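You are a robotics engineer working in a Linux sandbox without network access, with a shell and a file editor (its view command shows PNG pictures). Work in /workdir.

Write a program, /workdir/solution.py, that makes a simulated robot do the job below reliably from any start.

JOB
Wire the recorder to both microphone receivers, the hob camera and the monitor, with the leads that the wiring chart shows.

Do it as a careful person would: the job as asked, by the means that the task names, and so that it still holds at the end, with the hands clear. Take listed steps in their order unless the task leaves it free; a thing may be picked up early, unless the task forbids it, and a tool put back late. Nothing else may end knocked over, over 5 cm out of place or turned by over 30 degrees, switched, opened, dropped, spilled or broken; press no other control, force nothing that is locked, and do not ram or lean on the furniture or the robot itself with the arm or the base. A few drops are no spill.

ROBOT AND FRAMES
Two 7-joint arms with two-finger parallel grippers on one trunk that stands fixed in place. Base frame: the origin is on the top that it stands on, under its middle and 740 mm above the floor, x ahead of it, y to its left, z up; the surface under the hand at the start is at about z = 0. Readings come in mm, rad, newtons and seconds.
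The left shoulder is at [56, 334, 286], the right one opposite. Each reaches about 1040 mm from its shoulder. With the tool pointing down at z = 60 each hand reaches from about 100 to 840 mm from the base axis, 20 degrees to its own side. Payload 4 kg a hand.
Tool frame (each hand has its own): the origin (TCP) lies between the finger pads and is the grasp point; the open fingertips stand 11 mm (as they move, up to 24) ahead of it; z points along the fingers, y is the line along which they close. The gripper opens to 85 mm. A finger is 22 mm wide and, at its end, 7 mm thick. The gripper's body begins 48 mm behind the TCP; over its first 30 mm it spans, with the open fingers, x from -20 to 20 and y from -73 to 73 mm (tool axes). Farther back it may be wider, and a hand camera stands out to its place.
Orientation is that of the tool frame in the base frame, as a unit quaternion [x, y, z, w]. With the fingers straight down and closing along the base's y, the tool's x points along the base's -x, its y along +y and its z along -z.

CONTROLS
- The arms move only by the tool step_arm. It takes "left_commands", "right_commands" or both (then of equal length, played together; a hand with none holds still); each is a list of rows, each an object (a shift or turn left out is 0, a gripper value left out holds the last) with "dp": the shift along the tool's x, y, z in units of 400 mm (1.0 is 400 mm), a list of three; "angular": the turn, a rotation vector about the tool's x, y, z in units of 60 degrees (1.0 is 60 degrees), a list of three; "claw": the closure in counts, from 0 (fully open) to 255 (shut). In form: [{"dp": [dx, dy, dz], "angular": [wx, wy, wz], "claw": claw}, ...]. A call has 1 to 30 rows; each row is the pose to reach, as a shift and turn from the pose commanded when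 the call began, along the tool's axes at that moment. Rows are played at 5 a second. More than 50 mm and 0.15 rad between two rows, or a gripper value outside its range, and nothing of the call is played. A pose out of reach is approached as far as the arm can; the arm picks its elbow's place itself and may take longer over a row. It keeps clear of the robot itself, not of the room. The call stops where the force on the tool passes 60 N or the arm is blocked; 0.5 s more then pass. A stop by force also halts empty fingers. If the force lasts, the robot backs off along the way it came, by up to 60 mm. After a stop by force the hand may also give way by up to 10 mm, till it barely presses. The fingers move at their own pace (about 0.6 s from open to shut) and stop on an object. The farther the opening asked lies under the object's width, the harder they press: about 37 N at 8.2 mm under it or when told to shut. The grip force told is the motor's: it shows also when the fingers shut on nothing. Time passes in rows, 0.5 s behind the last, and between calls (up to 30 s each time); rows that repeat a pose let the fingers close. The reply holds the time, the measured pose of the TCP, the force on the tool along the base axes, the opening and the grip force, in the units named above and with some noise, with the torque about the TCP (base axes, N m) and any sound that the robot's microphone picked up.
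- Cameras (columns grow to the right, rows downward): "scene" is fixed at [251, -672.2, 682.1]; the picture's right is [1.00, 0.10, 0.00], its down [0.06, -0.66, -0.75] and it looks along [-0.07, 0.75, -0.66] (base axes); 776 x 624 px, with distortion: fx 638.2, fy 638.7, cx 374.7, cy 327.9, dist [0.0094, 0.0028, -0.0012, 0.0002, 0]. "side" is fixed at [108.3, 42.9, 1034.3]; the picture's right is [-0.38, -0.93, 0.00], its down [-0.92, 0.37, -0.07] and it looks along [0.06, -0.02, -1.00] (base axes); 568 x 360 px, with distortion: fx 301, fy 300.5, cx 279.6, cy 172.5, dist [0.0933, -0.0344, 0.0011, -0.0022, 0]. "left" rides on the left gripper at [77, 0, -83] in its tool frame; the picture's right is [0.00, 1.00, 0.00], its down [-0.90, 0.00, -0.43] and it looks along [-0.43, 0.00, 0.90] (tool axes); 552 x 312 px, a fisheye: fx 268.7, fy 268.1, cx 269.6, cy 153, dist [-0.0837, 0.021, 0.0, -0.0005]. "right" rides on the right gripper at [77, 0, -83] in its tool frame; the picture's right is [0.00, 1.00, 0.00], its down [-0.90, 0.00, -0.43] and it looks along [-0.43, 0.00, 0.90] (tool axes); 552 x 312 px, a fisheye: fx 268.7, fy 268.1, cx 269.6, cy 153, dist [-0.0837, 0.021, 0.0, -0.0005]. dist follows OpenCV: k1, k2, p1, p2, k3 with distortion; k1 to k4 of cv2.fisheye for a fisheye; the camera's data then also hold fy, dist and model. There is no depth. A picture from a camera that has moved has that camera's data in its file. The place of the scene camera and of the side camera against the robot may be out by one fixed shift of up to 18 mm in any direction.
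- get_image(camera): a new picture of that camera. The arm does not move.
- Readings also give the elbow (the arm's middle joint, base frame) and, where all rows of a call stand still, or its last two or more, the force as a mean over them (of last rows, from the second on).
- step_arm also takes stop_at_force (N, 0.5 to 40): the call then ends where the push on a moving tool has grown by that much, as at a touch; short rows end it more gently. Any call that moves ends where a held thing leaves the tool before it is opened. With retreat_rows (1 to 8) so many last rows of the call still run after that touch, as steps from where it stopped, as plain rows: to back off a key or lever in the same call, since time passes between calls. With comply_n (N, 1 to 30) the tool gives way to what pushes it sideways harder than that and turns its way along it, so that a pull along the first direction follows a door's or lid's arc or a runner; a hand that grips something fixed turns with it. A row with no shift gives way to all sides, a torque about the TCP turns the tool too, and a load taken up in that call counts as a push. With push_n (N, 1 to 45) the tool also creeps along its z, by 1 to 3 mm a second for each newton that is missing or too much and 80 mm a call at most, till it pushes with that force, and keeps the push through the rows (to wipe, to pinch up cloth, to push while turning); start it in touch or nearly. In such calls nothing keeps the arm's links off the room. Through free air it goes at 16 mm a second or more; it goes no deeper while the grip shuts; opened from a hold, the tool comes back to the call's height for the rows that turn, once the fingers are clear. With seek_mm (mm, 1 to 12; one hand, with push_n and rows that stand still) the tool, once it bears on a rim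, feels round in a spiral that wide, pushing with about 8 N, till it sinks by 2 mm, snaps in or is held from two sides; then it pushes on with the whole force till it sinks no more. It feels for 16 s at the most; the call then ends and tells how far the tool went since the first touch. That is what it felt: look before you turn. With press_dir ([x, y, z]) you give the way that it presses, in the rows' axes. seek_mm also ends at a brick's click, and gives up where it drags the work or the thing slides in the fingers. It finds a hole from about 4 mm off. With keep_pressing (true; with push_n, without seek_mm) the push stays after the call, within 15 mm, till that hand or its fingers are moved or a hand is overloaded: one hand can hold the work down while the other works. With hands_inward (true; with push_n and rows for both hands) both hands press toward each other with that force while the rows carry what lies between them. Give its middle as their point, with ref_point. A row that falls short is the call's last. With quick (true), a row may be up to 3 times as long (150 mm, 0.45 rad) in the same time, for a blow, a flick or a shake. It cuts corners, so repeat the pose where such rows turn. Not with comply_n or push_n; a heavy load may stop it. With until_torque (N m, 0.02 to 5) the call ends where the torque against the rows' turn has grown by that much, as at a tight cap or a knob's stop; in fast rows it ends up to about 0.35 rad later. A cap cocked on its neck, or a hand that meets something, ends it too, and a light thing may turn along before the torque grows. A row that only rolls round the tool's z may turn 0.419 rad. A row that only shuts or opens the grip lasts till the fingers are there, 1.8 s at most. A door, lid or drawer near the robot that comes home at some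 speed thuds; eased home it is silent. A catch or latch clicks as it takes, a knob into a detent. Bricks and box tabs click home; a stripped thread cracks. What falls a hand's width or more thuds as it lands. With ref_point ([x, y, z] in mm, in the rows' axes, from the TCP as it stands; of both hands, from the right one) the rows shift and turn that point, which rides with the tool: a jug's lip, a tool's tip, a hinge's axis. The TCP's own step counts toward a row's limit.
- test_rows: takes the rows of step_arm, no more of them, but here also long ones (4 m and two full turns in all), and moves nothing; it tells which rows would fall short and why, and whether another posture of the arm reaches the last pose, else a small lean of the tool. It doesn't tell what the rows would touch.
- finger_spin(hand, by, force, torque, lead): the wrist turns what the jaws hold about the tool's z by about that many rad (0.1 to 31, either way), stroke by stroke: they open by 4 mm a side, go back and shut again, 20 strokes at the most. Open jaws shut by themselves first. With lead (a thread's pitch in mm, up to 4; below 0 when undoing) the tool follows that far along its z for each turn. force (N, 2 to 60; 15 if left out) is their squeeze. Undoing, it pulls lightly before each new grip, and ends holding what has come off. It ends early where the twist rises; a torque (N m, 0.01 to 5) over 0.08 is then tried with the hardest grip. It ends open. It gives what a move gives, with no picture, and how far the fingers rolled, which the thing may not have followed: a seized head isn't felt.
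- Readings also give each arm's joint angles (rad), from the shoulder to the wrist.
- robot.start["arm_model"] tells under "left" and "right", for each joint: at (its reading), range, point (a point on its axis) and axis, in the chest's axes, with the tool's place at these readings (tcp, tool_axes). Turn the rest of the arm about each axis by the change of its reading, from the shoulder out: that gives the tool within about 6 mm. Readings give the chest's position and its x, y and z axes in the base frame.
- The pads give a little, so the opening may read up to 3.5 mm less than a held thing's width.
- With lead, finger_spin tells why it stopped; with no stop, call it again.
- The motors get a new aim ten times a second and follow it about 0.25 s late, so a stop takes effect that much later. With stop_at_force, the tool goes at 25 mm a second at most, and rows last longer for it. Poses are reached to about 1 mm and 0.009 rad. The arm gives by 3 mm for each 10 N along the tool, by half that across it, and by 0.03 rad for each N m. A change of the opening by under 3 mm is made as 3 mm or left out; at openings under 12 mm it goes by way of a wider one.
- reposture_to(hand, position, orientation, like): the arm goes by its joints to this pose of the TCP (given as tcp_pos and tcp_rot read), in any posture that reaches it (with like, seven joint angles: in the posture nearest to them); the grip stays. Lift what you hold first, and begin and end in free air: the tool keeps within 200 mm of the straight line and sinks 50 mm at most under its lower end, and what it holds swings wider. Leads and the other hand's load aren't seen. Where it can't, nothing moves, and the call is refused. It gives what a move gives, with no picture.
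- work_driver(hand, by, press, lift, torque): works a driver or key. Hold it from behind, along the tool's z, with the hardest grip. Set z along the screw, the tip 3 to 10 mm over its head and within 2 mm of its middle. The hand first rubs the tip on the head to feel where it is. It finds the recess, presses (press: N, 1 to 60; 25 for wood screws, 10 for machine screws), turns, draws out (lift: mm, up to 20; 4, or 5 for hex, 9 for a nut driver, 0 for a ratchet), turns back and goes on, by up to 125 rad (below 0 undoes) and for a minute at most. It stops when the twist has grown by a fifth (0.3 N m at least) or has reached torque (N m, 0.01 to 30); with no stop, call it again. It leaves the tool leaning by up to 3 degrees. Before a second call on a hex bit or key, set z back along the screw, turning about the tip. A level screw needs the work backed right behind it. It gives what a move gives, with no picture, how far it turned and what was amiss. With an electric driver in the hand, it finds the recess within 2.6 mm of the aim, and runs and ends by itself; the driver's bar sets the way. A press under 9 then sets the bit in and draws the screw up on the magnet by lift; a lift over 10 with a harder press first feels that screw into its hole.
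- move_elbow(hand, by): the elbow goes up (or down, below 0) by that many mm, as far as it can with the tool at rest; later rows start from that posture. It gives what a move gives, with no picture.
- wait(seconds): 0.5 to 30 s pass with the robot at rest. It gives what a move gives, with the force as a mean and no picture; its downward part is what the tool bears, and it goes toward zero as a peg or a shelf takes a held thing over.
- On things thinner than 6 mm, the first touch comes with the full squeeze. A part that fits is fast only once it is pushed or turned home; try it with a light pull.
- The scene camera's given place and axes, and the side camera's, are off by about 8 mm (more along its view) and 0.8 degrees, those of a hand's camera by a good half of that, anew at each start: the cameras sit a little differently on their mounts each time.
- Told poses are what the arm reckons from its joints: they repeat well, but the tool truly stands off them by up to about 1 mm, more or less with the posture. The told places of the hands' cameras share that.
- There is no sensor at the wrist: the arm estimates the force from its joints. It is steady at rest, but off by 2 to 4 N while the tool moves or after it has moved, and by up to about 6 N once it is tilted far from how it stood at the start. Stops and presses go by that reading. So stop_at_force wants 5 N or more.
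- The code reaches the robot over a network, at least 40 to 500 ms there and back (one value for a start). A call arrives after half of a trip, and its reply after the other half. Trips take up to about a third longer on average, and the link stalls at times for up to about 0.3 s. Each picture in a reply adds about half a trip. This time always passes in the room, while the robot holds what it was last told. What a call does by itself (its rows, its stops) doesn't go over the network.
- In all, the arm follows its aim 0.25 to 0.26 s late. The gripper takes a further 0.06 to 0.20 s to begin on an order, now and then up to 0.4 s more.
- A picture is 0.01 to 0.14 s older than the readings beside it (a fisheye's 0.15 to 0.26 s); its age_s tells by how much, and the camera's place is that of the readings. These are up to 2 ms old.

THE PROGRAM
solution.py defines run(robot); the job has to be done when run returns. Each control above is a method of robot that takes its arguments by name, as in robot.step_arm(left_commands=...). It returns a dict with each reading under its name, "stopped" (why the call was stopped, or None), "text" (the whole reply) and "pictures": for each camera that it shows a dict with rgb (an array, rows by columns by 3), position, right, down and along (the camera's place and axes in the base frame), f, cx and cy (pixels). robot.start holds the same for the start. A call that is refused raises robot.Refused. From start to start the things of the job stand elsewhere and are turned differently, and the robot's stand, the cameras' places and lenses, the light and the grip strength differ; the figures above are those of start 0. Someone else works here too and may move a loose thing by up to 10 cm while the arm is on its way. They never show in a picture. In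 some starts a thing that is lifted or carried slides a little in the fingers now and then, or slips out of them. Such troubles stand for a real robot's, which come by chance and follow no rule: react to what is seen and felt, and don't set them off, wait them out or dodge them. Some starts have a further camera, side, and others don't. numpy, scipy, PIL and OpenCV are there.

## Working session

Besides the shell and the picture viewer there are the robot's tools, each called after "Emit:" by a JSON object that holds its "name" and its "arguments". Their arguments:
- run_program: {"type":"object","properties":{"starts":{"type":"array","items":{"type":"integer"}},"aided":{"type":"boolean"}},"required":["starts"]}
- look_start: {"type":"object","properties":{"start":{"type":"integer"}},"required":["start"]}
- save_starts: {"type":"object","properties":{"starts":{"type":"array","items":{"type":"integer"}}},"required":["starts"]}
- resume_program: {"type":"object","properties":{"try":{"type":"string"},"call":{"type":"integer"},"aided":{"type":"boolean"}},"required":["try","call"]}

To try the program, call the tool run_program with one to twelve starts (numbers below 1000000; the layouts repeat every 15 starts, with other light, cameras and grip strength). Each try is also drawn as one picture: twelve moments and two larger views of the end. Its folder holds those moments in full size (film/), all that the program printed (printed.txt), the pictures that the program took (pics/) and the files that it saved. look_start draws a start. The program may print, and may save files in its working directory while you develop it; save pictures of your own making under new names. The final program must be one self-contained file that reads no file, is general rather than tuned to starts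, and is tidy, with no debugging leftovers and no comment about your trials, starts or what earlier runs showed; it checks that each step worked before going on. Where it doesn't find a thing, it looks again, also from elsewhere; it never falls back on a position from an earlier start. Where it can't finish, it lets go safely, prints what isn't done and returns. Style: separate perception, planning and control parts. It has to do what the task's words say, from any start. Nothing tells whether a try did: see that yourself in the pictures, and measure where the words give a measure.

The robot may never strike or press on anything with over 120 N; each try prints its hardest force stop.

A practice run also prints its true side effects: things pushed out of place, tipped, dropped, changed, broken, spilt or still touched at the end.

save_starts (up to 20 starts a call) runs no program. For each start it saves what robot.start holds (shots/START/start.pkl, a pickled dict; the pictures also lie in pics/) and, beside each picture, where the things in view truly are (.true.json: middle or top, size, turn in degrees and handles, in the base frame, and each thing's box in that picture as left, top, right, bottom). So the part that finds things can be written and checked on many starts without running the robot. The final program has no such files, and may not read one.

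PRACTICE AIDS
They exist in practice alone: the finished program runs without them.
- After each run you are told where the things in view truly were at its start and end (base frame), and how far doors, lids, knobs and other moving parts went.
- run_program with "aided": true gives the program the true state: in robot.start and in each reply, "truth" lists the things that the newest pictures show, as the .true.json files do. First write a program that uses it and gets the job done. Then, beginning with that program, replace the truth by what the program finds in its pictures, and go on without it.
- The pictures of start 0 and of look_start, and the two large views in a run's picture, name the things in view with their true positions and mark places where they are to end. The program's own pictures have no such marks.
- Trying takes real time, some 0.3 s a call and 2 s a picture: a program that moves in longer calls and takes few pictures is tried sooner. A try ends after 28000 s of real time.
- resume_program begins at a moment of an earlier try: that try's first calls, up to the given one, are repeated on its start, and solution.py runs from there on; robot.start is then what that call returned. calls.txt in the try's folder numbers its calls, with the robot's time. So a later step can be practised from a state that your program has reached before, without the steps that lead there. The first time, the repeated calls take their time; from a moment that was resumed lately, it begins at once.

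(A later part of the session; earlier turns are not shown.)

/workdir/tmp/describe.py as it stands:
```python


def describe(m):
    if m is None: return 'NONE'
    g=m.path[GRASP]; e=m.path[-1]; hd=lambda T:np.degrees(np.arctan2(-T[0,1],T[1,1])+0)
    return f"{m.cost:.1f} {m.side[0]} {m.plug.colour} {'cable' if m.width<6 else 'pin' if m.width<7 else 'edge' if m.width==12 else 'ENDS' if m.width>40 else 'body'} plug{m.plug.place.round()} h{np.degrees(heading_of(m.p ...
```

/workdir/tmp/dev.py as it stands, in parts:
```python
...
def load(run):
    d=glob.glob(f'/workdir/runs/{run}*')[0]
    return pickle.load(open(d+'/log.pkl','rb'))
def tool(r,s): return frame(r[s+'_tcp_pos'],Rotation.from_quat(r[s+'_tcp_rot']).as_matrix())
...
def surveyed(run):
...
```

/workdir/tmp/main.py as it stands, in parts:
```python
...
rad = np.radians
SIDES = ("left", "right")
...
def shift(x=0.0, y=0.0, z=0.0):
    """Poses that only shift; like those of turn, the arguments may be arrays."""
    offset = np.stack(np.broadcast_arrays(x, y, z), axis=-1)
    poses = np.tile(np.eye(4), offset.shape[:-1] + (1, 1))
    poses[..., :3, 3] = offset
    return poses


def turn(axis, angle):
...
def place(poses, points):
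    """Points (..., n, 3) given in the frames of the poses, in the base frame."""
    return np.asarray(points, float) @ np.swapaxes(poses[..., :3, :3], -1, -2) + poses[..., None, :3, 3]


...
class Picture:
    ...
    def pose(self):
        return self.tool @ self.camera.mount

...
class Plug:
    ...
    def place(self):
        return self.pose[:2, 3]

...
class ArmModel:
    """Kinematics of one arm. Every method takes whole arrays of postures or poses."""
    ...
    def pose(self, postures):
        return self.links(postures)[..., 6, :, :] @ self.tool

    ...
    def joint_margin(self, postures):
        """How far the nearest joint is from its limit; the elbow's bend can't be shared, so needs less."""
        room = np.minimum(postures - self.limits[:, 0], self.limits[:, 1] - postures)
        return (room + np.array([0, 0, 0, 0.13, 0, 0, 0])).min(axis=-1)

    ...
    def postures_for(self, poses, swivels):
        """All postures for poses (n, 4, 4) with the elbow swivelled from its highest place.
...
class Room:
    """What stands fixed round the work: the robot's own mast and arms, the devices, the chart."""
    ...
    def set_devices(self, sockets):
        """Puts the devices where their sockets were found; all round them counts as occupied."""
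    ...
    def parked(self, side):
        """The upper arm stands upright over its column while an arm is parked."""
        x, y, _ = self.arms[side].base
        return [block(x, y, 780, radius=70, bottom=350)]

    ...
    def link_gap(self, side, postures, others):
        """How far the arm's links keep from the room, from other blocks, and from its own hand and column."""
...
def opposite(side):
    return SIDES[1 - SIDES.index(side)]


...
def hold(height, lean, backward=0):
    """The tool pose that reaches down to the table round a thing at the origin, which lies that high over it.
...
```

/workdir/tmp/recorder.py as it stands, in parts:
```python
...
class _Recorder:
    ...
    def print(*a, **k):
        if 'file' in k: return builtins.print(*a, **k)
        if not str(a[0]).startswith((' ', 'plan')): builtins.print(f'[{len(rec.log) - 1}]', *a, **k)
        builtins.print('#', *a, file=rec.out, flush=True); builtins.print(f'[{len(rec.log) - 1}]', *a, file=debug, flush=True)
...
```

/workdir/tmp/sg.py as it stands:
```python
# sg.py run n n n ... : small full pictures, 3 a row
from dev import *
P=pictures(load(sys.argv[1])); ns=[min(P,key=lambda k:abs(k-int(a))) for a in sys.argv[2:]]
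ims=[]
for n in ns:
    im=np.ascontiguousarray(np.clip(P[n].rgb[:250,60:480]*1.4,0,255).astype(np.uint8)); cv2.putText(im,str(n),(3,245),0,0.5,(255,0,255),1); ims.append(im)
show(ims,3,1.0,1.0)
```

View /workdir/tmp/v.png

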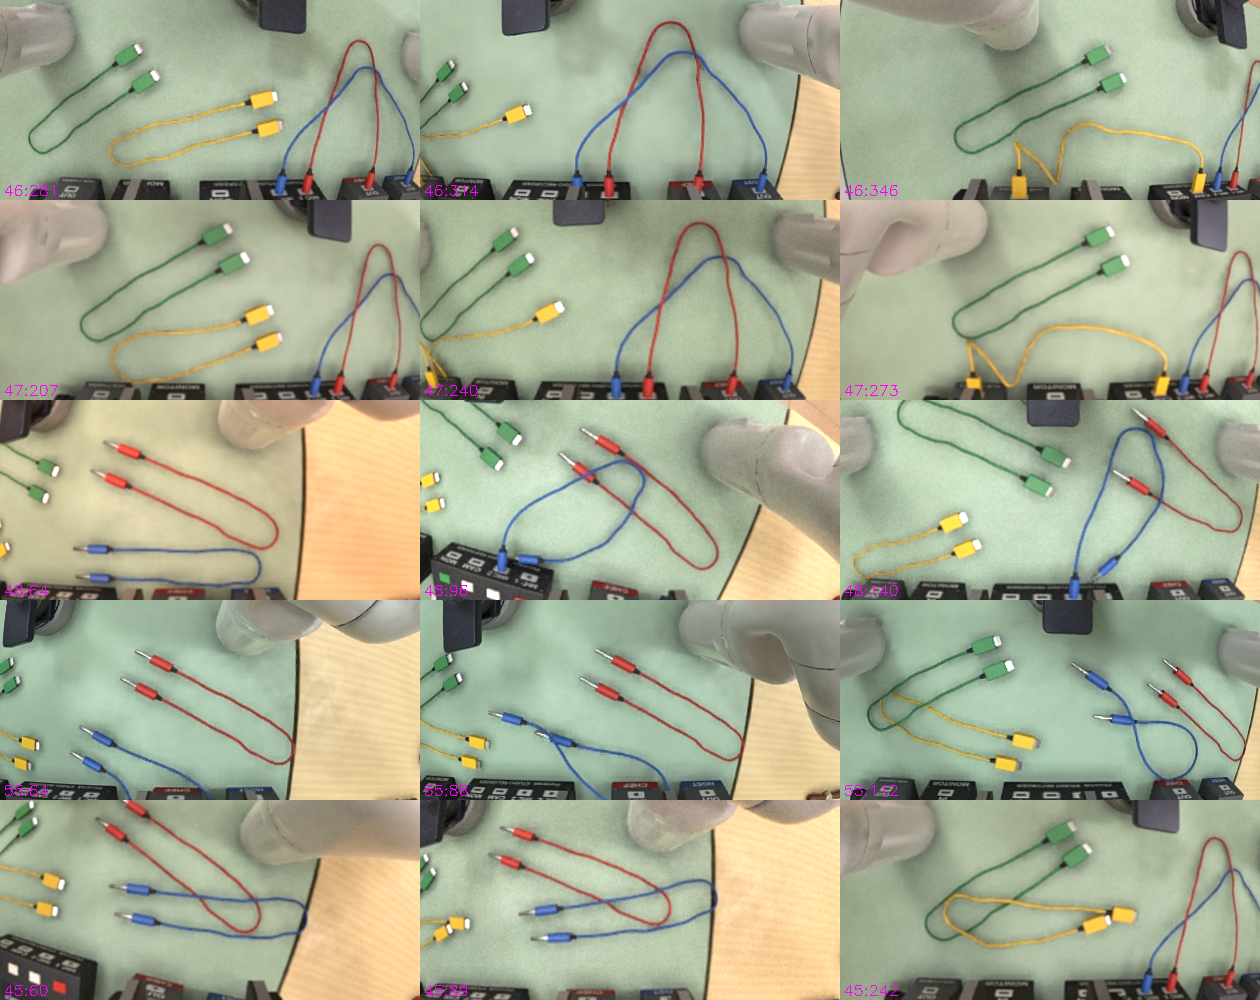

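```bash
cd /workdir/tmp && cat t4.py; cat > t32.py <<'E'
from dev import *
run='024_start56'; P,N=surveyed(run); log=load(run); start=log[0][2]
models={s:ArmModel(start,s) for s in SIDES}; room=Room(models); room.set_devices(N)
for (x,y,h) in ((219,366,-60),(239,366,-40),(260,343,-50),(200,450,-60),(220,520,-70)):
  for side in SIDES:
    arm=models[side]
    for lean in (0,10,25):
        g=shift(x,y,7.5)@turn('z',rad(h))@shift(-4)@hold(7.5,rad(lean))
        t=time.time(); i,sw,q=arm.postures_for(g[None],rad([0,-25,25,-50,50]))
        st=np.linalg.norm(place(g,arm.wrist_on_tool)[0]-arm.shoulder)/(arm.upper_arm+arm.forearm)
        print((x,y,h),side,lean,round(st,3),len(q),[(round(float(a),2),round(float(b))) for a,b in zip(arm.joint_margin(q),room.link_gap(side,q,room.parked(opposite(side))))][:6] if len(q) else '')
for side in SIDES:
    arm=models[side]
    for lean in (0,10,25):
        g=N['MIC 2'].pose@shift(-61)@shift(-4)@hold(7.5,rad(lean))
        i,sw,q=arm.postures_for(g[None],rad([0,-25,25,-50,50]))
        st=np.linalg.norm(place(g,arm.wrist_on_tool)[0]-arm.shoulder)/(arm.upper_arm+arm.forearm)
        print('socket',side,lean,round(st,3),len(q))
print(arm.limits)
g=shift(np.random.uniform(100,250,1000),np.random.uniform(-200,200,1000),7.5)@hold(7.5,0)
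t=time.time(); i,sw,q=arm.postures_for(g,rad([0,-35,35])); print(time.time()-t,len(q)); t=time.time(); room.link_gap(side,q,[]); print(time.time()-t)
import re
A=[]
for f in glob.glob('/workdir/runs/02[1-4]*/trace.txt'):
    for l in open(f):
        m=re.search(r'repost . \S+ +(?:cpu\S+)? *\[(.*?)\]',l)
        if m: A.append([float(v) for v in m[1].split(',')])
A=np.array(A); print(len(A),np.percentile(A,[0,0.1,1,50,99,99.9,100],axis=0))
E
python t32.py
```

```text
# offline planner test on the first overviews of each layout
import sys; A=sys.argv[1:]
from dev import *
exec(open('describe.py').read())
runs={0:'019_start15',1:'021_start16',2:'020_start2',3:'019_start3',4:'021_start19',5:'020_start5',6:'021_start21',7:'022_start7',8:'022_start8',9:'021_start24',10:'022_start10',11:'022_start11',12:'022_start12',13:'022_start13',14:'022_start14'}
for st in map(int,A):
    run=runs[st]; P,N=surveyed(run); start=load(run)[0][2]
    arms={s:ArmModel(start,s) for s in SIDES}; R=Room(arms); R.set_devices(N); T=Table(N,SH)
    for p in [p for p in P[6:] if p.eye[2]>350 and abs(p.tool[2,2])>.95][:3]: T.add(p)
    M=MovePlanner(R,T,N); print('start',st,len(T.plugs))
    for c in SH:
        t=time.time(); m=M.best_move(T.loose(c),ROWS[c],{s:(np.array(start[s+'_joint angles']),0) for s in SIDES})
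        print(f' {time.time()-t:.1f}s',[int(g.place[0]) for g in T.loose(c)],describe(m))
(219, 366, -60) left 0 0.228 0 
(219, 366, -60) left 10 0.217 0 
(219, 366, -60) left 25 0.241 0 
(219, 366, -60) right 0 0.984 17 [(0.53, 27), (0.52, 33), (0.35, 33), (0.36, 31), (0.35, 31), (0.54, 20)]
(219, 366, -60) right 10 1.043 0 
(219, 366, -60) right 25 1.126 0 
(239, 366, -40) left 0 0.252 0 
(239, 366, -40) left 10 0.212 0 
(239, 366, -40) left 25 0.193 0 
(239, 366, -40) right 0 0.989 17 [(0.48, 44), (0.47, 50), (0.35, 49), (0.35, 48), (0.35, 48), (0.49, 38)]
(239, 366, -40) right 10 1.025 0 
(239, 366, -40) right 25 1.082 0 
(260, 343, -50) left 0 0.277 0 
(260, 343, -50) left 10 0.238 0 
(260, 343, -50) left 25 0.218 0 
(260, 343, -50) right 0 0.967 17 [(0.67, 60), (0.65, 60), (0.36, 60), (0.36, 60), (0.36, 60), (0.68, 58)]
(260, 343, -50) right 10 1.012 0 
(260, 343, -50) right 25 1.08 0 
(200, 450, -60) left 0 0.255 0 
(200, 450, -60) left 10 0.279 0 
(200, 450, -60) left 25 0.336 9 [(0.16, 60), (0.17, 60), (0.18, 60), (0.18, 60), (0.18, 60), (0.18, 60)]
(200, 450, -60) right 0 1.091 0 
(200, 450, -60) right 10 1.152 0 
(200, 450, -60) right 25 1.238 0 
(220, 520, -70) left 0 0.341 7 [(0.17, 60), (0.18, 60), (0.19, 60), (0.19, 60), (0.19, 60), (0.19, 60)]
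(220, 520, -70) left 10 0.385 18 [(0.27, 60), (0.27, 60), (0.25, 60), (0.17, 60), (0.29, 60), (0.2, 60)]
(220, 520, -70) left 25 0.458 17 [(0.44, 60), (0.16, 60), (0.43, 60), (0.46, 60), (0.16, 60), (0.46, 60)]
(220, 520, -70) right 0 1.19 0 
(220, 520, -70) right 10 1.258 0 
(220, 520, -70) right 25 1.352 0 
socket left 0 0.289 0
socket left 10 0.217 0
socket left 25 0.111 0
socket right 0 0.962 17
socket right 10 0.943 17
socket right 25 0.924 16
[[-3.05  3.05]
 [-2.2   2.2 ]
 [-3.05  3.05]
 [ 0.03  2.53]
 [-3.05  3.05]
 [-2.04  2.04]
 [-3.05  3.05]]
0.22265410423278809 6470
0.07541584968566895
7386 [[-415.5  -772.9   110.2 ]
 [-260.24 -660.76  110.54]
 [  58.67 -660.2   119.7 ]
 [ 230.1    82.7   302.6 ]
 [ 551.79  769.13  613.13]
 [ 716.24  900.34  881.03]
 [ 786.9   978.6  1317.1 ]]
```

```bash
cd /workdir/tmp && cat > t33.py <<'E'
from dev import *
log=load('024_start36')
for n in (476,977,1087,1114,1172,1332,1410,1453,1587,1790,1832,1866,1894,1921,1949,1977,2004,2032,2057,2082):
    for i in range(n+6,n+14):
        name,kw,r=log[i]
        if kw.get('stop_at_force')==7:
            s='left' if 'left_commands' in kw else 'right'; T=tool(r,s)
            print(n,s,T[:3,3].round(1),'y-axis',T[:3,1].round(2),r['stopped'] and 'touch',r[s+'_width'],log[i+1][2][s+'_width'],log[i+2][2][s+'_tcp_pos']); break
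E
python t33.py; python sg.py 024_start36 1790 1826 1866 1894 1921 1949 1977 2004 2032
```

```text
476 left [211.3 115.1  31.2] y-axis [-0.43 -0.51 -0.74] None 12.5 23.9 [197.9, 99.7, 125.3]
977 right [153.7  34.5  29.6] y-axis [-0.25 -0.62  0.75] None 12.2 23.6 [161.6, 52.9, 125.5]
1087 left [133.1  -0.5  30.5] y-axis [ 0.28 -0.61 -0.74] None 12.2 23.9 [142.5, -20.0, 125.2]
1114 left [136.6  66.6  31. ] y-axis [ 0.43 -0.51 -0.74] None 12.2 23.9 [150.0, 51.2, 125.3]
1172 right [137.2  48.4  30.9] y-axis [ 0.58 -0.33 -0.74] None 12.2 23.9 [156.0, 38.2, 125.4]
1332 left [132.   73.3  31.2] y-axis [ 0.22 -0.63 -0.74] None 12.2 23.9 [137.5, 54.3, 125.4]
1410 right [151.3  62.9  30.2] y-axis [ 0.26  0.61 -0.75] None 12.2 23.9 [159.9, 81.8, 124.9]
1453 right [132.1  42.   30.1] y-axis [ 0.24 -0.62 -0.74] None 12.2 23.6 [139.4, 21.4, 125.5]
1587 right [135.5  63.3  30.6] y-axis [ 0.37 -0.56 -0.74] None 12.2 23.9 [147.5, 45.6, 125.9]
1790 left [155.4  55.2  29.8] y-axis [-0.32 -0.59 -0.74] None 12.2 23.6 [145.8, 37.3, 124.6]
1832 right [176.3  57.4  30.5] y-axis [-0.65  0.15  0.74] None 12.5 23.9 [196.5, 53.1, 125.6]
1866 right [158.7  84.3  31. ] y-axis [-0.67  0.01  0.74] None 12.2 23.9 [178.8, 84.0, 125.4]
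1894 right [158.3  83.5  30.4] y-axis [-0.67  0.    0.74] None 12.2 23.9 [179.7, 83.6, 124.7]
1921 right [175.   75.2  30.8] y-axis [-0.64  0.2   0.74] None 12.2 23.9 [195.3, 68.7, 125.2]
1949 right [176.4  77.4  30. ] y-axis [-0.65  0.14  0.74] None 12.2 23.6 [196.8, 72.6, 125.0]
1977 right [172.  172.7  30.7] y-axis [-0.59  0.33  0.74] None 12.2 23.9 [190.7, 161.9, 125.4]
2004 right [155.8 179.5  30.3] y-axis [-0.64  0.21 -0.74] None 12.2 23.9 [136.3, 186.4, 125.3]
2032 left [190.6 169.7  30.4] y-axis [-0.54  0.4   0.74] None 12.2 23.6 [207.5, 157.8, 124.7]
2057 left [187.1 165.5  30.1] y-axis [-0.44  0.51  0.74] None 12.2 23.6 [199.6, 149.5, 124.7]
2082 left [192.3 167.9  31.8] y-axis [-0.56  0.37  0.75] None 12.2 23.6 [210.2, 156.6, 126.0]
```

View /workdir/tmp/v.png

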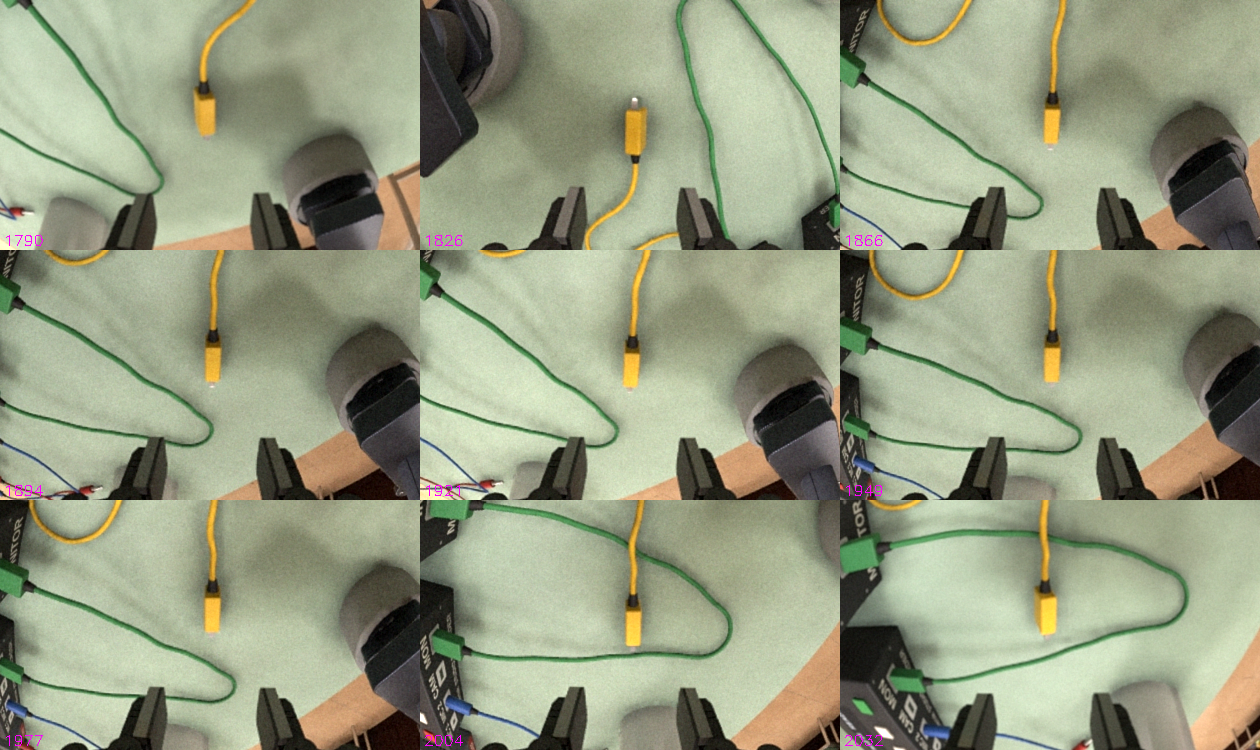

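```bash
cd /workdir && wc -l src/*.py && cat src/1_geometry.py src/2b_plugs.py
```

```text
   142 src/1_geometry.py
   274 src/2_perception.py
   351 src/2b_plugs.py
   295 src/3a_arm.py
    13 src/3b_views.py
   510 src/3c_moves.py
   303 src/4_control.py
   232 src/5_job.py
  2120 total
"""Wires the recorder to both microphone receivers, the hob camera and the monitor.

Parts, in order: knowledge of the equipment, geometry, perception, planning, control, the job.
Lengths are in mm, angles in rad, and poses are 4 x 4 matrices in the base frame.
"""
import itertools
import re
from dataclasses import dataclass

import cv2
import numpy as np
from scipy import ndimage, optimize
from scipy.sparse import csgraph
from scipy.spatial import KDTree
from scipy.spatial.transform import Rotation

rad = np.radians
SIDES = ("left", "right")


class Setback(Exception):
    """A step did not work out."""


# ======================================================================================
# The equipment
# ======================================================================================

@dataclass(frozen=True)
class PlugShape:
    """A kind of plug. Its frame lies in the middle of its body, with x toward the tip."""
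    name: str
    width: float
    height: float
    tip_length: float
    tip_width: float
    round: bool


JACK = PlugShape("jack", 15, 15, 30, 6.4, True)
VIDEO = PlugShape("video", 21, 12, 9, 14, False)
VIDEO_ON_EDGE = PlugShape("video, on its edge", 12, 21, 9, 5, False)
BODY_HALF = 17          # half the length of a plug's body
EDGE_RADIUS = 1.2       # of the body's edges
RELIEF = 10             # length of the black sleeve behind the body
CABLE_RADIUS = 2.3
CABLE_LENGTH = 450      # from sleeve to sleeve
SOCKET_HEIGHT = 43
SOCKET_PITCH = 48       # on the recorder
PLATE = (26.5, 18.5)    # the light plate round a socket

RECORDER_SOCKETS = (("MIC 1", JACK), ("MIC 2", JACK), ("CAM", VIDEO), ("MON", VIDEO))
CHART_ROWS = (("CHEF", "MIC 1"), ("HOST", "MIC 2"), ("CAMERA", "CAM"), ("MONITOR", "MON"))

# Boxes round the devices: depth from, depth to, half width, top; measured from their sockets.
DEVICE_BOXES = {
    "recorder": ((0, 130, 104, 76), (22, 130, 104, 84)),
    "CHEF": ((0, 115, 41, 79), (55, 115, 41, 97), (75, 140, 58, 160)),
    "HOST": ((0, 115, 41, 79), (55, 115, 41, 97), (75, 140, 58, 160)),
    "CAMERA": ((0, 110, 45, 91), (22, 60, 45, 123), (15, 90, 85, 78)),
    "MONITOR": ((0, 90, 46, 81), (26, 90, 68, 125), (36, 90, 68, 176)),
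}

# Colours as (log red/green, log blue/green) against a neutral ground.
COLOURS = {"red": (1.25, 0.05), "blue": (-0.35, 0.7), "yellow": (0.33, -1.2), "green": (-0.6, -0.42)}


# ======================================================================================
# Geometry
# ======================================================================================

def unit(vectors):
    return vectors / np.linalg.norm(vectors, axis=-1, keepdims=True)


def wrap(angle):
    return (angle + np.pi) % (2 * np.pi) - np.pi


def grid(*ranges):
    """Every combination of the values, as one flat array for each range."""
    return [values.ravel() for values in np.meshgrid(*ranges, indexing="ij")]


def frame(position, axes):
    pose = np.eye(4)
    pose[:3, :3], pose[:3, 3] = axes, position
    return pose


def shift(x=0.0, y=0.0, z=0.0):
    """Poses that only shift; like those of turn, the arguments may be arrays."""
    offset = np.stack(np.broadcast_arrays(x, y, z), axis=-1)
    poses = np.tile(np.eye(4), offset.shape[:-1] + (1, 1))
    poses[..., :3, 3] = offset
    return poses


def turn(axis, angle):
    i, j = {"x": (1, 2), "y": (2, 0), "z": (0, 1)}[axis]
    poses = np.tile(np.eye(4), np.shape(angle) + (1, 1))
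    poses[..., i, i] = poses[..., j, j] = np.cos(angle)
    poses[..., j, i] = np.sin(angle)
    poses[..., i, j] = -np.sin(angle)
    return poses


def pointing_down(heading, tilt):
    """The tool's turn with its camera behind it and its fingers tilted toward the heading."""
    return turn("z", heading) @ turn("y", np.pi - tilt)


def inverse(poses):
    return np.linalg.inv(poses)


def place(poses, points):
    """Points (..., n, 3) given in the frames of the poses, in the base frame."""
    return np.asarray(points, float) @ np.swapaxes(poses[..., :3, :3], -1, -2) + poses[..., None, :3, 3]


def heading_of(poses):
    return np.arctan2(poses[..., 1, 0], poses[..., 0, 0])


def small_move(values):
    """The pose for a shift and a rotation vector."""
    return frame(values[:3], Rotation.from_rotvec(values[3:]).as_matrix())


def separation(first, second):
    """The distance and the angle between two poses."""
    step = inverse(first) @ second
    return np.linalg.norm(step[:3, 3]), Rotation.from_matrix(step[:3, :3]).magnitude()


def blend(first, second, share):
    """The pose that lies the given share of the way between two poses."""
    step = inverse(first) @ second
    spin = Rotation.from_matrix(step[:3, :3]).as_rotvec()
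    return first @ small_move(share * np.r_[step[:3, 3], spin])


# ======================================================================================
# Perception: plugs and cables
# ======================================================================================

CABLE_STEP = 5
LYING = 13              # a cable that is no higher than this counts as lying on the table
CLOSE_LOOK = 270        # from within this distance a picture settles what lies at a place
WORST_FIT = 0.21


@dataclass(eq=False)
class Plug:
    """A plug that lies on the table, with points along its cable from the sleeve on, or that sits in a socket."""
    colour: str
    shape: PlugShape
    pose: np.ndarray
    doubt: float = 0.0
    cable: np.ndarray = None
    socket: str = None

    @property
    def place(self):
        return self.pose[:2, 3]

    @property
    def tail(self):
        return place(self.pose, [[-BODY_HALF - RELIEF, 0, 0]])[0]

    def is_at(self, other):
        """Whether the two are of one colour and overlap, and so must be the same plug."""
        own, others = (place(plug.pose, [(x, 0, 0) for x in (-10, 0, 10)])[:, :2] for plug in (self, other))
        return self.colour == other.colour and np.linalg.norm(own[:, None] - others, axis=2).min() < 10


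def ring(x, half_width, half_height, corners):
    """The corners of a cross-section of a plug: four for a box, more for a round part."""
    angles = (np.arange(corners) + 0.5) * 2 * np.pi / corners
    across = np.column_stack([half_width * np.cos(angles), half_height * np.sin(angles)]) / np.cos(np.pi / corners)
    return np.column_stack([np.full(corners, x), across])


def body_core(shape):
    """The corners of a plug's body with its rounded edges taken off."""
    halves = np.array([shape.width, shape.height]) / 2 - EDGE_RADIUS
    return np.vstack([ring(end * (BODY_HALF - EDGE_RADIUS), *halves, 16 if shape.round else 4) for end in (-1, 1)])


SLEEVE = np.vstack([ring(-BODY_HALF, 4.5, 4.5, 8), ring(-BODY_HALF - RELIEF - 8, 3.5, 3.5, 8)])


def depth_inside(picture, points, pixels):
    """How many pixels inside the outline round the points each of the pixels lies."""
    corners = picture.project(points)
    hull = corners[cv2.convexHull(np.float32(corners), returnPoints=False)[:, 0]]
    inward = unit((np.roll(hull, -1, axis=0) - hull) @ np.array([[0, 1], [-1, 0]]))
    return (pixels @ inward.T - (hull * inward).sum(axis=1)).min(axis=1)


def pixels_round(picture, shape, pose, margin):
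    """The pixels of a plug's body and of a rim round it, margin mm wide, and the pixels per mm there."""
    scale = picture.camera.focus[0] / picture.distance(pose[:3, 3])
    column, row = np.round(picture.project(pose[:3, 3])).astype(int)
    reach = int(scale * (BODY_HALF + 8 + margin)) + 2
    rows, columns = picture.rgb.shape[:2]
    pixels = np.column_stack(grid(np.arange(max(column - reach, 0), min(column + reach, columns)),
                                  np.arange(max(row - reach, 0), min(row + reach, rows))))
    depth = depth_inside(picture, place(pose, body_core(shape)), pixels)
    return pixels[depth > -(margin + EDGE_RADIUS) * scale - 1], scale


def painted(picture, image, plugs, value, margin):
    """A copy of the image with the plugs' bodies painted over."""
    image = image.copy()
    for plug in plugs:
        columns, rows = pixels_round(picture, plug.shape, plug.pose, margin)[0].T
        image[rows, columns] = value
    return image


def fit_body(picture, strength, shape, pose):
    """Fits a lying plug's body to an image of its colour, in which hidden pixels are NaN.

    Gives the pose and how much of the colour's contrast stays unexplained. Colour outside
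    the body counts less than colour that is missing in it, as it may be a cable's.
    """
    core = body_core(shape)
    pixels, scale = pixels_round(picture, shape, pose, 4.5)
    seen = strength[pixels[:, 1], pixels[:, 0]]
    usable = (depth_inside(picture, place(pose, SLEEVE), pixels) < -1) & ~np.isnan(seen)
    if usable.sum() < max(40, 0.35 * len(pixels)):
        return pose, np.inf
    pixels, seen = pixels[usable], np.minimum(seen[usable] / max(np.percentile(seen[usable], 85), 0.5), 1)

    def moved(values):
        return pose @ shift(values[0], values[1]) @ turn("z", values[2] / BODY_HALF)

    def misfit(values):
        depth = depth_inside(picture, place(moved(values), core), pixels) + EDGE_RADIUS * scale
        missing = 0.5 + 0.5 * np.tanh((depth + values[3]) / 1.3) - seen
        return np.r_[np.maximum(missing, 0.7 * missing), 0.02 * values[:3], 2 * (values[3] + 0.1)]

    result = optimize.least_squares(misfit, np.zeros(4), max_nfev=15, ftol=1e-3)
    return moved(result.x), np.sqrt(np.mean(result.fun[:-4] ** 2))


def tail_evidence(picture, strength, pose):
    """How dark it is where the pose has its sleeve, and how fully a cable of the colour leads on from there."""
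    sleeve = place(pose, level_plane(-BODY_HALF - np.arange(4, 9), (-1, 0, 1), 1))
    ground = place(pose, level_plane(np.arange(-20, 21, 5), (-18, 18), -5))
    grey = picture.rgb.max(axis=2)
    darkness = 1 - np.percentile(picture.sample(sleeve, grey), 35) / np.percentile(picture.sample(ground, grey), 75)
    fan = place(pose @ shift(-BODY_HALF - RELIEF) @ turn("z", rad(np.arange(-40, 41, 8))),
                [(-distance, 0, -1) for distance in range(3, 16, 2)])
    return darkness, np.nan_to_num(picture.sample(fan, strength), nan=0.3).mean(axis=1).max()


def fit_lying_plug(picture, strength, guess):
    """Refines a guess at a plug and tells its tip from its back; gives None where it is no plug."""
    pose = max((guess.pose, guess.pose @ turn("z", np.pi)), key=lambda way: sum(tail_evidence(picture, strength, way)))
    for _ in range(2):
        pose, unexplained = fit_body(picture, strength, guess.shape, pose)
    darkness, cable = tail_evidence(picture, strength, pose)
    if unexplained > WORST_FIT or darkness < 0.15 or darkness + cable < 0.5:
        return None
    return Plug(guess.colour, guess.shape, pose, unexplained * picture.distance(pose[:3, 3]))


def footprint_probes(shape):
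    """Points inside a plug's footprint and round it, with what its colour counts at each."""
    spread, ends = np.linspace(-1, 1, 5), np.array([-1, 1])
    along, across = spread * (BODY_HALF - 2), spread * (shape.width / 2 - 2)
    inside = np.column_stack(grid(along, across))
    rim = np.vstack([np.column_stack(grid(along, ends * (shape.width / 2 + 2.5))),
                     np.column_stack(grid(ends * (BODY_HALF + 3), across))])
    return np.vstack([inside, rim]), np.r_[np.full(len(inside), 1 / len(inside)), np.full(len(rim), -0.8 / len(rim))]


def find_along(picture, colour, shape, pose, offsets):
    """Which of the offsets a plug lies ahead of the pose on its own axis, or None where the picture shows none there.

    Seen from behind and above, its colour begins at the black sleeve and ends at the body's front edge.
    """
    strength = np.minimum(tint(picture.rgb, picture.camera.ground, colour) / 0.6, 1)
    top, poses = shape.height / 2, pose @ shift(offsets)

    def share(xs, ys, z):
        return picture.sample(place(poses, level_plane(xs, ys, z).reshape(-1, 3)), strength).mean(axis=1)

    body = share(np.arange(0.5 - BODY_HALF, BODY_HALF), np.array([-0.3, 0, 0.3]) * shape.width, top - 0.5)
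    front = share(BODY_HALF - np.arange(0.5, 5), (-2, 0, 2), top) - share(BODY_HALF + np.arange(0.5, 5), (-2, 0, 2), top)
    back = share(np.arange(0.5, 5) - BODY_HALF, (-1, 0, 1), 4.5) - share(-BODY_HALF - np.arange(0.5, 5), (-1, 0, 1), 4.5)
    best = np.argmax(2 * body + front + back)
    return offsets[best] if body[best] > 0.6 and front[best] + back[best] > 0.4 else None


class Ground:
    """A grid over the table in front of the devices."""
    CELL = 1.5

    def __init__(self, sockets):
        self.sockets = sockets
        places = np.array([socket.pose[:2, 3] for socket in sockets.values()])
        self.front = places[:, 0].min()
        self.xs = np.arange(-60, self.front + 60, self.CELL)
        self.ys = np.arange(places[:, 1].min() - 230, places[:, 1].max() + 230, self.CELL)
        self.open_cells = self.is_open(self.plane(0))

    def plane(self, height):
        return level_plane(self.xs, self.ys, height)

    def is_open(self, points):
        """Whether the points are on the grid and in no device."""
        x, y = points[..., 0], points[..., 1]
        free = (self.xs[0] <= x) & (x <= self.xs[-1]) & (self.ys[0] <= y) & (y <= self.ys[-1])
        for socket in self.sockets.values():
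            behind, beside, _ = np.moveaxis(place(inverse(socket.pose), points), -1, 0)
            free &= (behind < -1.5) | (np.abs(beside) > 44)
        return free


class Look:
    """One picture of the table, with an image of each colour (NaN where that is hidden) and the plugs that it shows."""
    HEADINGS = rad(np.arange(0, 180, 10))

    def __init__(self, picture, ground, shapes, inserted):
        self.picture = picture
        self.ground = ground
        self.searched = ndimage.binary_erosion(self.shows(ground.plane(6)), iterations=8) & ground.open_cells
        tints = {colour: tint(picture.rgb, picture.camera.ground, colour) for colour in shapes}
        strongest = np.max(list(tints.values()), axis=0)
        self.strengths, self.plugs = {}, []
        for colour, own in tints.items():
            covered = ndimage.binary_dilation(strongest > np.maximum(own, 0.4))
            self.strengths[colour] = painted(picture, np.where(covered, np.nan, own), inserted, np.nan, 1.5)
            self.plugs += self._find_plugs(colour, shapes[colour])

    def shows(self, points):
        return self.picture.shows(points) & (self.picture.distance(points) < 1.7 * self.picture.eye[2])

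    def refutes(self, plug):
        """Whether this is a close look that shows the bare table where the plug is said to lie."""
        picture = self.picture
        body = place(plug.pose, level_plane(np.arange(-12, 13, 4), (-3, 0, 3), 0))
        if picture.distance(plug.pose[:3, 3]) > CLOSE_LOOK or not picture.shows(body).all():
            return False
        rgb = picture.sample(body)
        lit = rgb.mean(axis=2) > 0.45 * np.median(picture.rgb)
        return np.mean(lit & (np.linalg.norm(chroma(rgb) - picture.camera.ground, axis=2) < 0.2)) > 0.55

    def _guess(self, strength, colour, shape):
        """The place and heading at which the shape's footprint matches the colour best, with its score."""
        fullness = np.nan_to_num(np.minimum(strength / 0.65, 1), nan=0.4)
        half = 0.3 * shape.height if shape.round else shape.height / 2 - 1.5
        footprint = self.ground.open_cells * np.minimum(
            *(self.picture.sample(self.ground.plane(shape.height / 2 + way * half), fullness) for way in (-1, 1)))
        cells = np.argwhere((cv2.blur(footprint, (7, 7)) > 0.55) & self.searched)[:8000]
        if not len(cells):
            return 0, None
        probes, weights = footprint_probes(shape)
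        turned = probes @ turn("z", -self.HEADINGS)[:, :2, :2] / self.ground.CELL
        spots = np.float32(cells[:, None] + turned.reshape(-1, 2))[..., ::-1].copy()
        scores = cv2.remap(footprint, spots, None, cv2.INTER_LINEAR).reshape(len(cells), -1, len(probes)) @ weights
        cell, heading = np.unravel_index(np.argmax(scores), scores.shape)
        x, y = self.ground.xs[cells[cell, 0]], self.ground.ys[cells[cell, 1]]
        return scores.max(), Plug(colour, shape, shift(x, y, shape.height / 2) @ turn("z", self.HEADINGS[heading]))

    def _find_plugs(self, colour, kind):
        """Guesses at the plugs one by one, and then fits each with the others out of account."""
        strength, guesses = self.strengths[colour], []
        for _ in range(3):
            rest = painted(self.picture, strength, guesses, 0, -0.5)
            score, guess = self._guess(rest, colour, kind)
            if kind is VIDEO:
                on_edge = self._guess(rest, colour, VIDEO_ON_EDGE)
                score, guess = on_edge if on_edge[0] > score + 0.05 else (score, guess)
            if score < 0.55:
                break
            guesses.append(guess)
        fits = [fit_lying_plug(self.picture, painted(self.picture, strength, set(guesses) - {guess}, np.nan, 0), guess)
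                for guess in guesses]
        return [plug for plug in fits if plug]

    def cable_rays(self, strength):
        """The rays through the middle lines of thin stripes in an image of a colour."""
        radius = CABLE_RADIUS * self.picture.camera.focus[0] / self.picture.eye[2]
        stripes = ndimage.gaussian_filter(strength, 0.55 * radius) - ndimage.gaussian_filter(strength, 2 * radius)
        middle = (stripes > 0.12) & (stripes > 0.88 * ndimage.maximum_filter(stripes, 3)) & (strength > 0.25)
        rays = self.picture.rays(np.argwhere(middle)[:, ::-1])
        rays = rays[rays[:, 2] < -0.45]
        return rays[self.picture.shows(self.picture.eye + rays)][:20000]


class Table:
    """What is known of the leads: the plugs in sockets, and from the looks since the last move the loose plugs and cables."""
    HEIGHTS = np.arange(2.5, 96, 3)
    UNSEEN = 0.3        # how much it speaks for a cable that a look can't see its place

    def __init__(self, sockets, shapes):
        """shapes tells the kind of plug for each colour."""
        self.sockets = sockets
        self.shapes = shapes
        self.ground = Ground(sockets)
        self.inserted = {}
        self.last_seen = {}     # for each colour, where along the row of devices
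        self.looks = []
        self._combine()

    def forget(self, but_last=False):
        """Drops the looks once things have moved."""
        self.looks = self.looks[-1:] if but_last else []
        self._combine()

    def loose(self, colour):
        return [plug for plug in self.plugs if plug.colour == colour]

    def twin(self, plug):
        """The plug at the lead's other end, or None where that is not known."""
        return next((other for other in [*self.inserted.values(), *self.plugs]
                     if other.colour == plug.colour and other is not plug), None)

    def baseline(self, plug):
        """How far apart along the row of devices the looks were that found the plug."""
        return np.ptp([look.picture.eye[1] for look in self.looks if any(map(plug.is_at, look.plugs))])

    def inspect(self, picture, name, colour):
        """Notes the plug that the picture shows in a socket; gives how far it stands out, or None without one."""
        shape = self.sockets[name].shape
        home = self.sockets[name].pose @ shift(-BODY_HALF)
        ahead = find_along(picture, colour, shape, home, np.arange(-shape.tip_length - 4, 6, 0.5))
        self.inserted.pop(name, None)
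        if ahead is None or not -shape.tip_length - 2 < ahead < 5:
            return None
        self.inserted[name] = Plug(colour, shape, home @ shift(min(ahead, 0)), socket=name)
        return -ahead

    def add(self, picture):
        self.looks.append(Look(picture, self.ground, self.shapes, self.inserted.values()))
        self._combine()

    def _combine(self):
        """Takes each plug from the look that shows it best, and the cables from all looks together."""
        self.plugs, self.cables = [], {}
        for plug in sorted((plug for look in self.looks for plug in look.plugs), key=lambda plug: plug.doubt):
            known = len(self.loose(plug.colour)) == 2 or any(map(plug.is_at, self.plugs))
            if not known and not any(look.refutes(plug) for look in self.looks):
                self.plugs.append(plug)
        for colour in self.shapes:
            images = {look: painted(look.picture, look.strengths[colour], self.loose(colour), np.nan, 2)
                      for look in self.looks}
            self.cables[colour] = np.vstack([np.empty((0, 3)), *(self._locate_cable(look, images) for look in self.looks)])
        for plug in self.plugs:
            plug.cable = self._trace(plug)
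            self.last_seen[plug.colour] = np.mean([other.place[1] for other in self.loose(plug.colour)])

    def _locate_cable(self, look, images):
        """Puts the cable of one look at the heights where the other looks show it too; in doubt, on the table."""
        eye, rays = look.picture.eye, look.cable_rays(np.nan_to_num(images[look]))
        points = eye + rays[:, None] * ((self.HEIGHTS - eye[2]) / rays[:, 2:])[..., None]
        others = [other for other in self.looks if np.linalg.norm(other.picture.eye - eye) > 50]
        support = np.zeros(points.shape[:2])
        for other in others if len(rays) else []:
            seen = np.where(other.picture.shows(points), other.picture.sample(points, images[other]), np.nan)
            support += np.nan_to_num(np.minimum(seen, 0.7), nan=self.UNSEEN) / len(others)
        prior = 0.15 * (self.HEIGHTS == self.HEIGHTS[0]) - 0.0012 * self.HEIGHTS
        points = points[np.arange(len(rays)), np.argmax(support + prior, axis=1)]
        return points[self.ground.is_open(points)]

    def _trace(self, plug):
        """Follows a plug's cable over the table, across short gaps, for as long as it is seen to lie there."""
        cable = self.cables[plug.colour]
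        lying = KDTree(cable[cable[:, 2] < LYING, :2])
        points, heading, unseen = [plug.tail[:2]], heading_of(plug.pose) + np.pi, 0
        bends = rad(np.arange(-36, 37, 4))
        while len(points) * CABLE_STEP < 300 and unseen < 3:
            ways = np.column_stack([np.cos(heading + bends), np.sin(heading + bends)])
            off = np.minimum(lying.query(points[-1] + ways[:, None] * np.arange(3, 13, 1.5)[:, None])[0], 5).mean(axis=1)
            best = np.argmin(off + 0.8 * np.abs(bends))
            unseen = unseen + 1 if off[best] > 3.5 else 0
            heading += bends[best]
            points.append(points[-1] + CABLE_STEP * ways[best])
        return np.array(points[:len(points) - unseen])

    def cable_points(self, without=None):
        """Points of all cables, leaving out the traced one of a loose plug."""
        cables = dict(self.cables)
        if without is not None and without.cable is not None:
            own = cables[without.colour]
            traced = KDTree(np.vstack([without.place, (without.place + without.cable[0]) / 2, without.cable]))
            cables[without.colour] = own[(traced.query(own[:, :2])[0] > 6.5) | (own[:, 2] > LYING + 6)]
        return np.vstack(list(cables.values()))
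```

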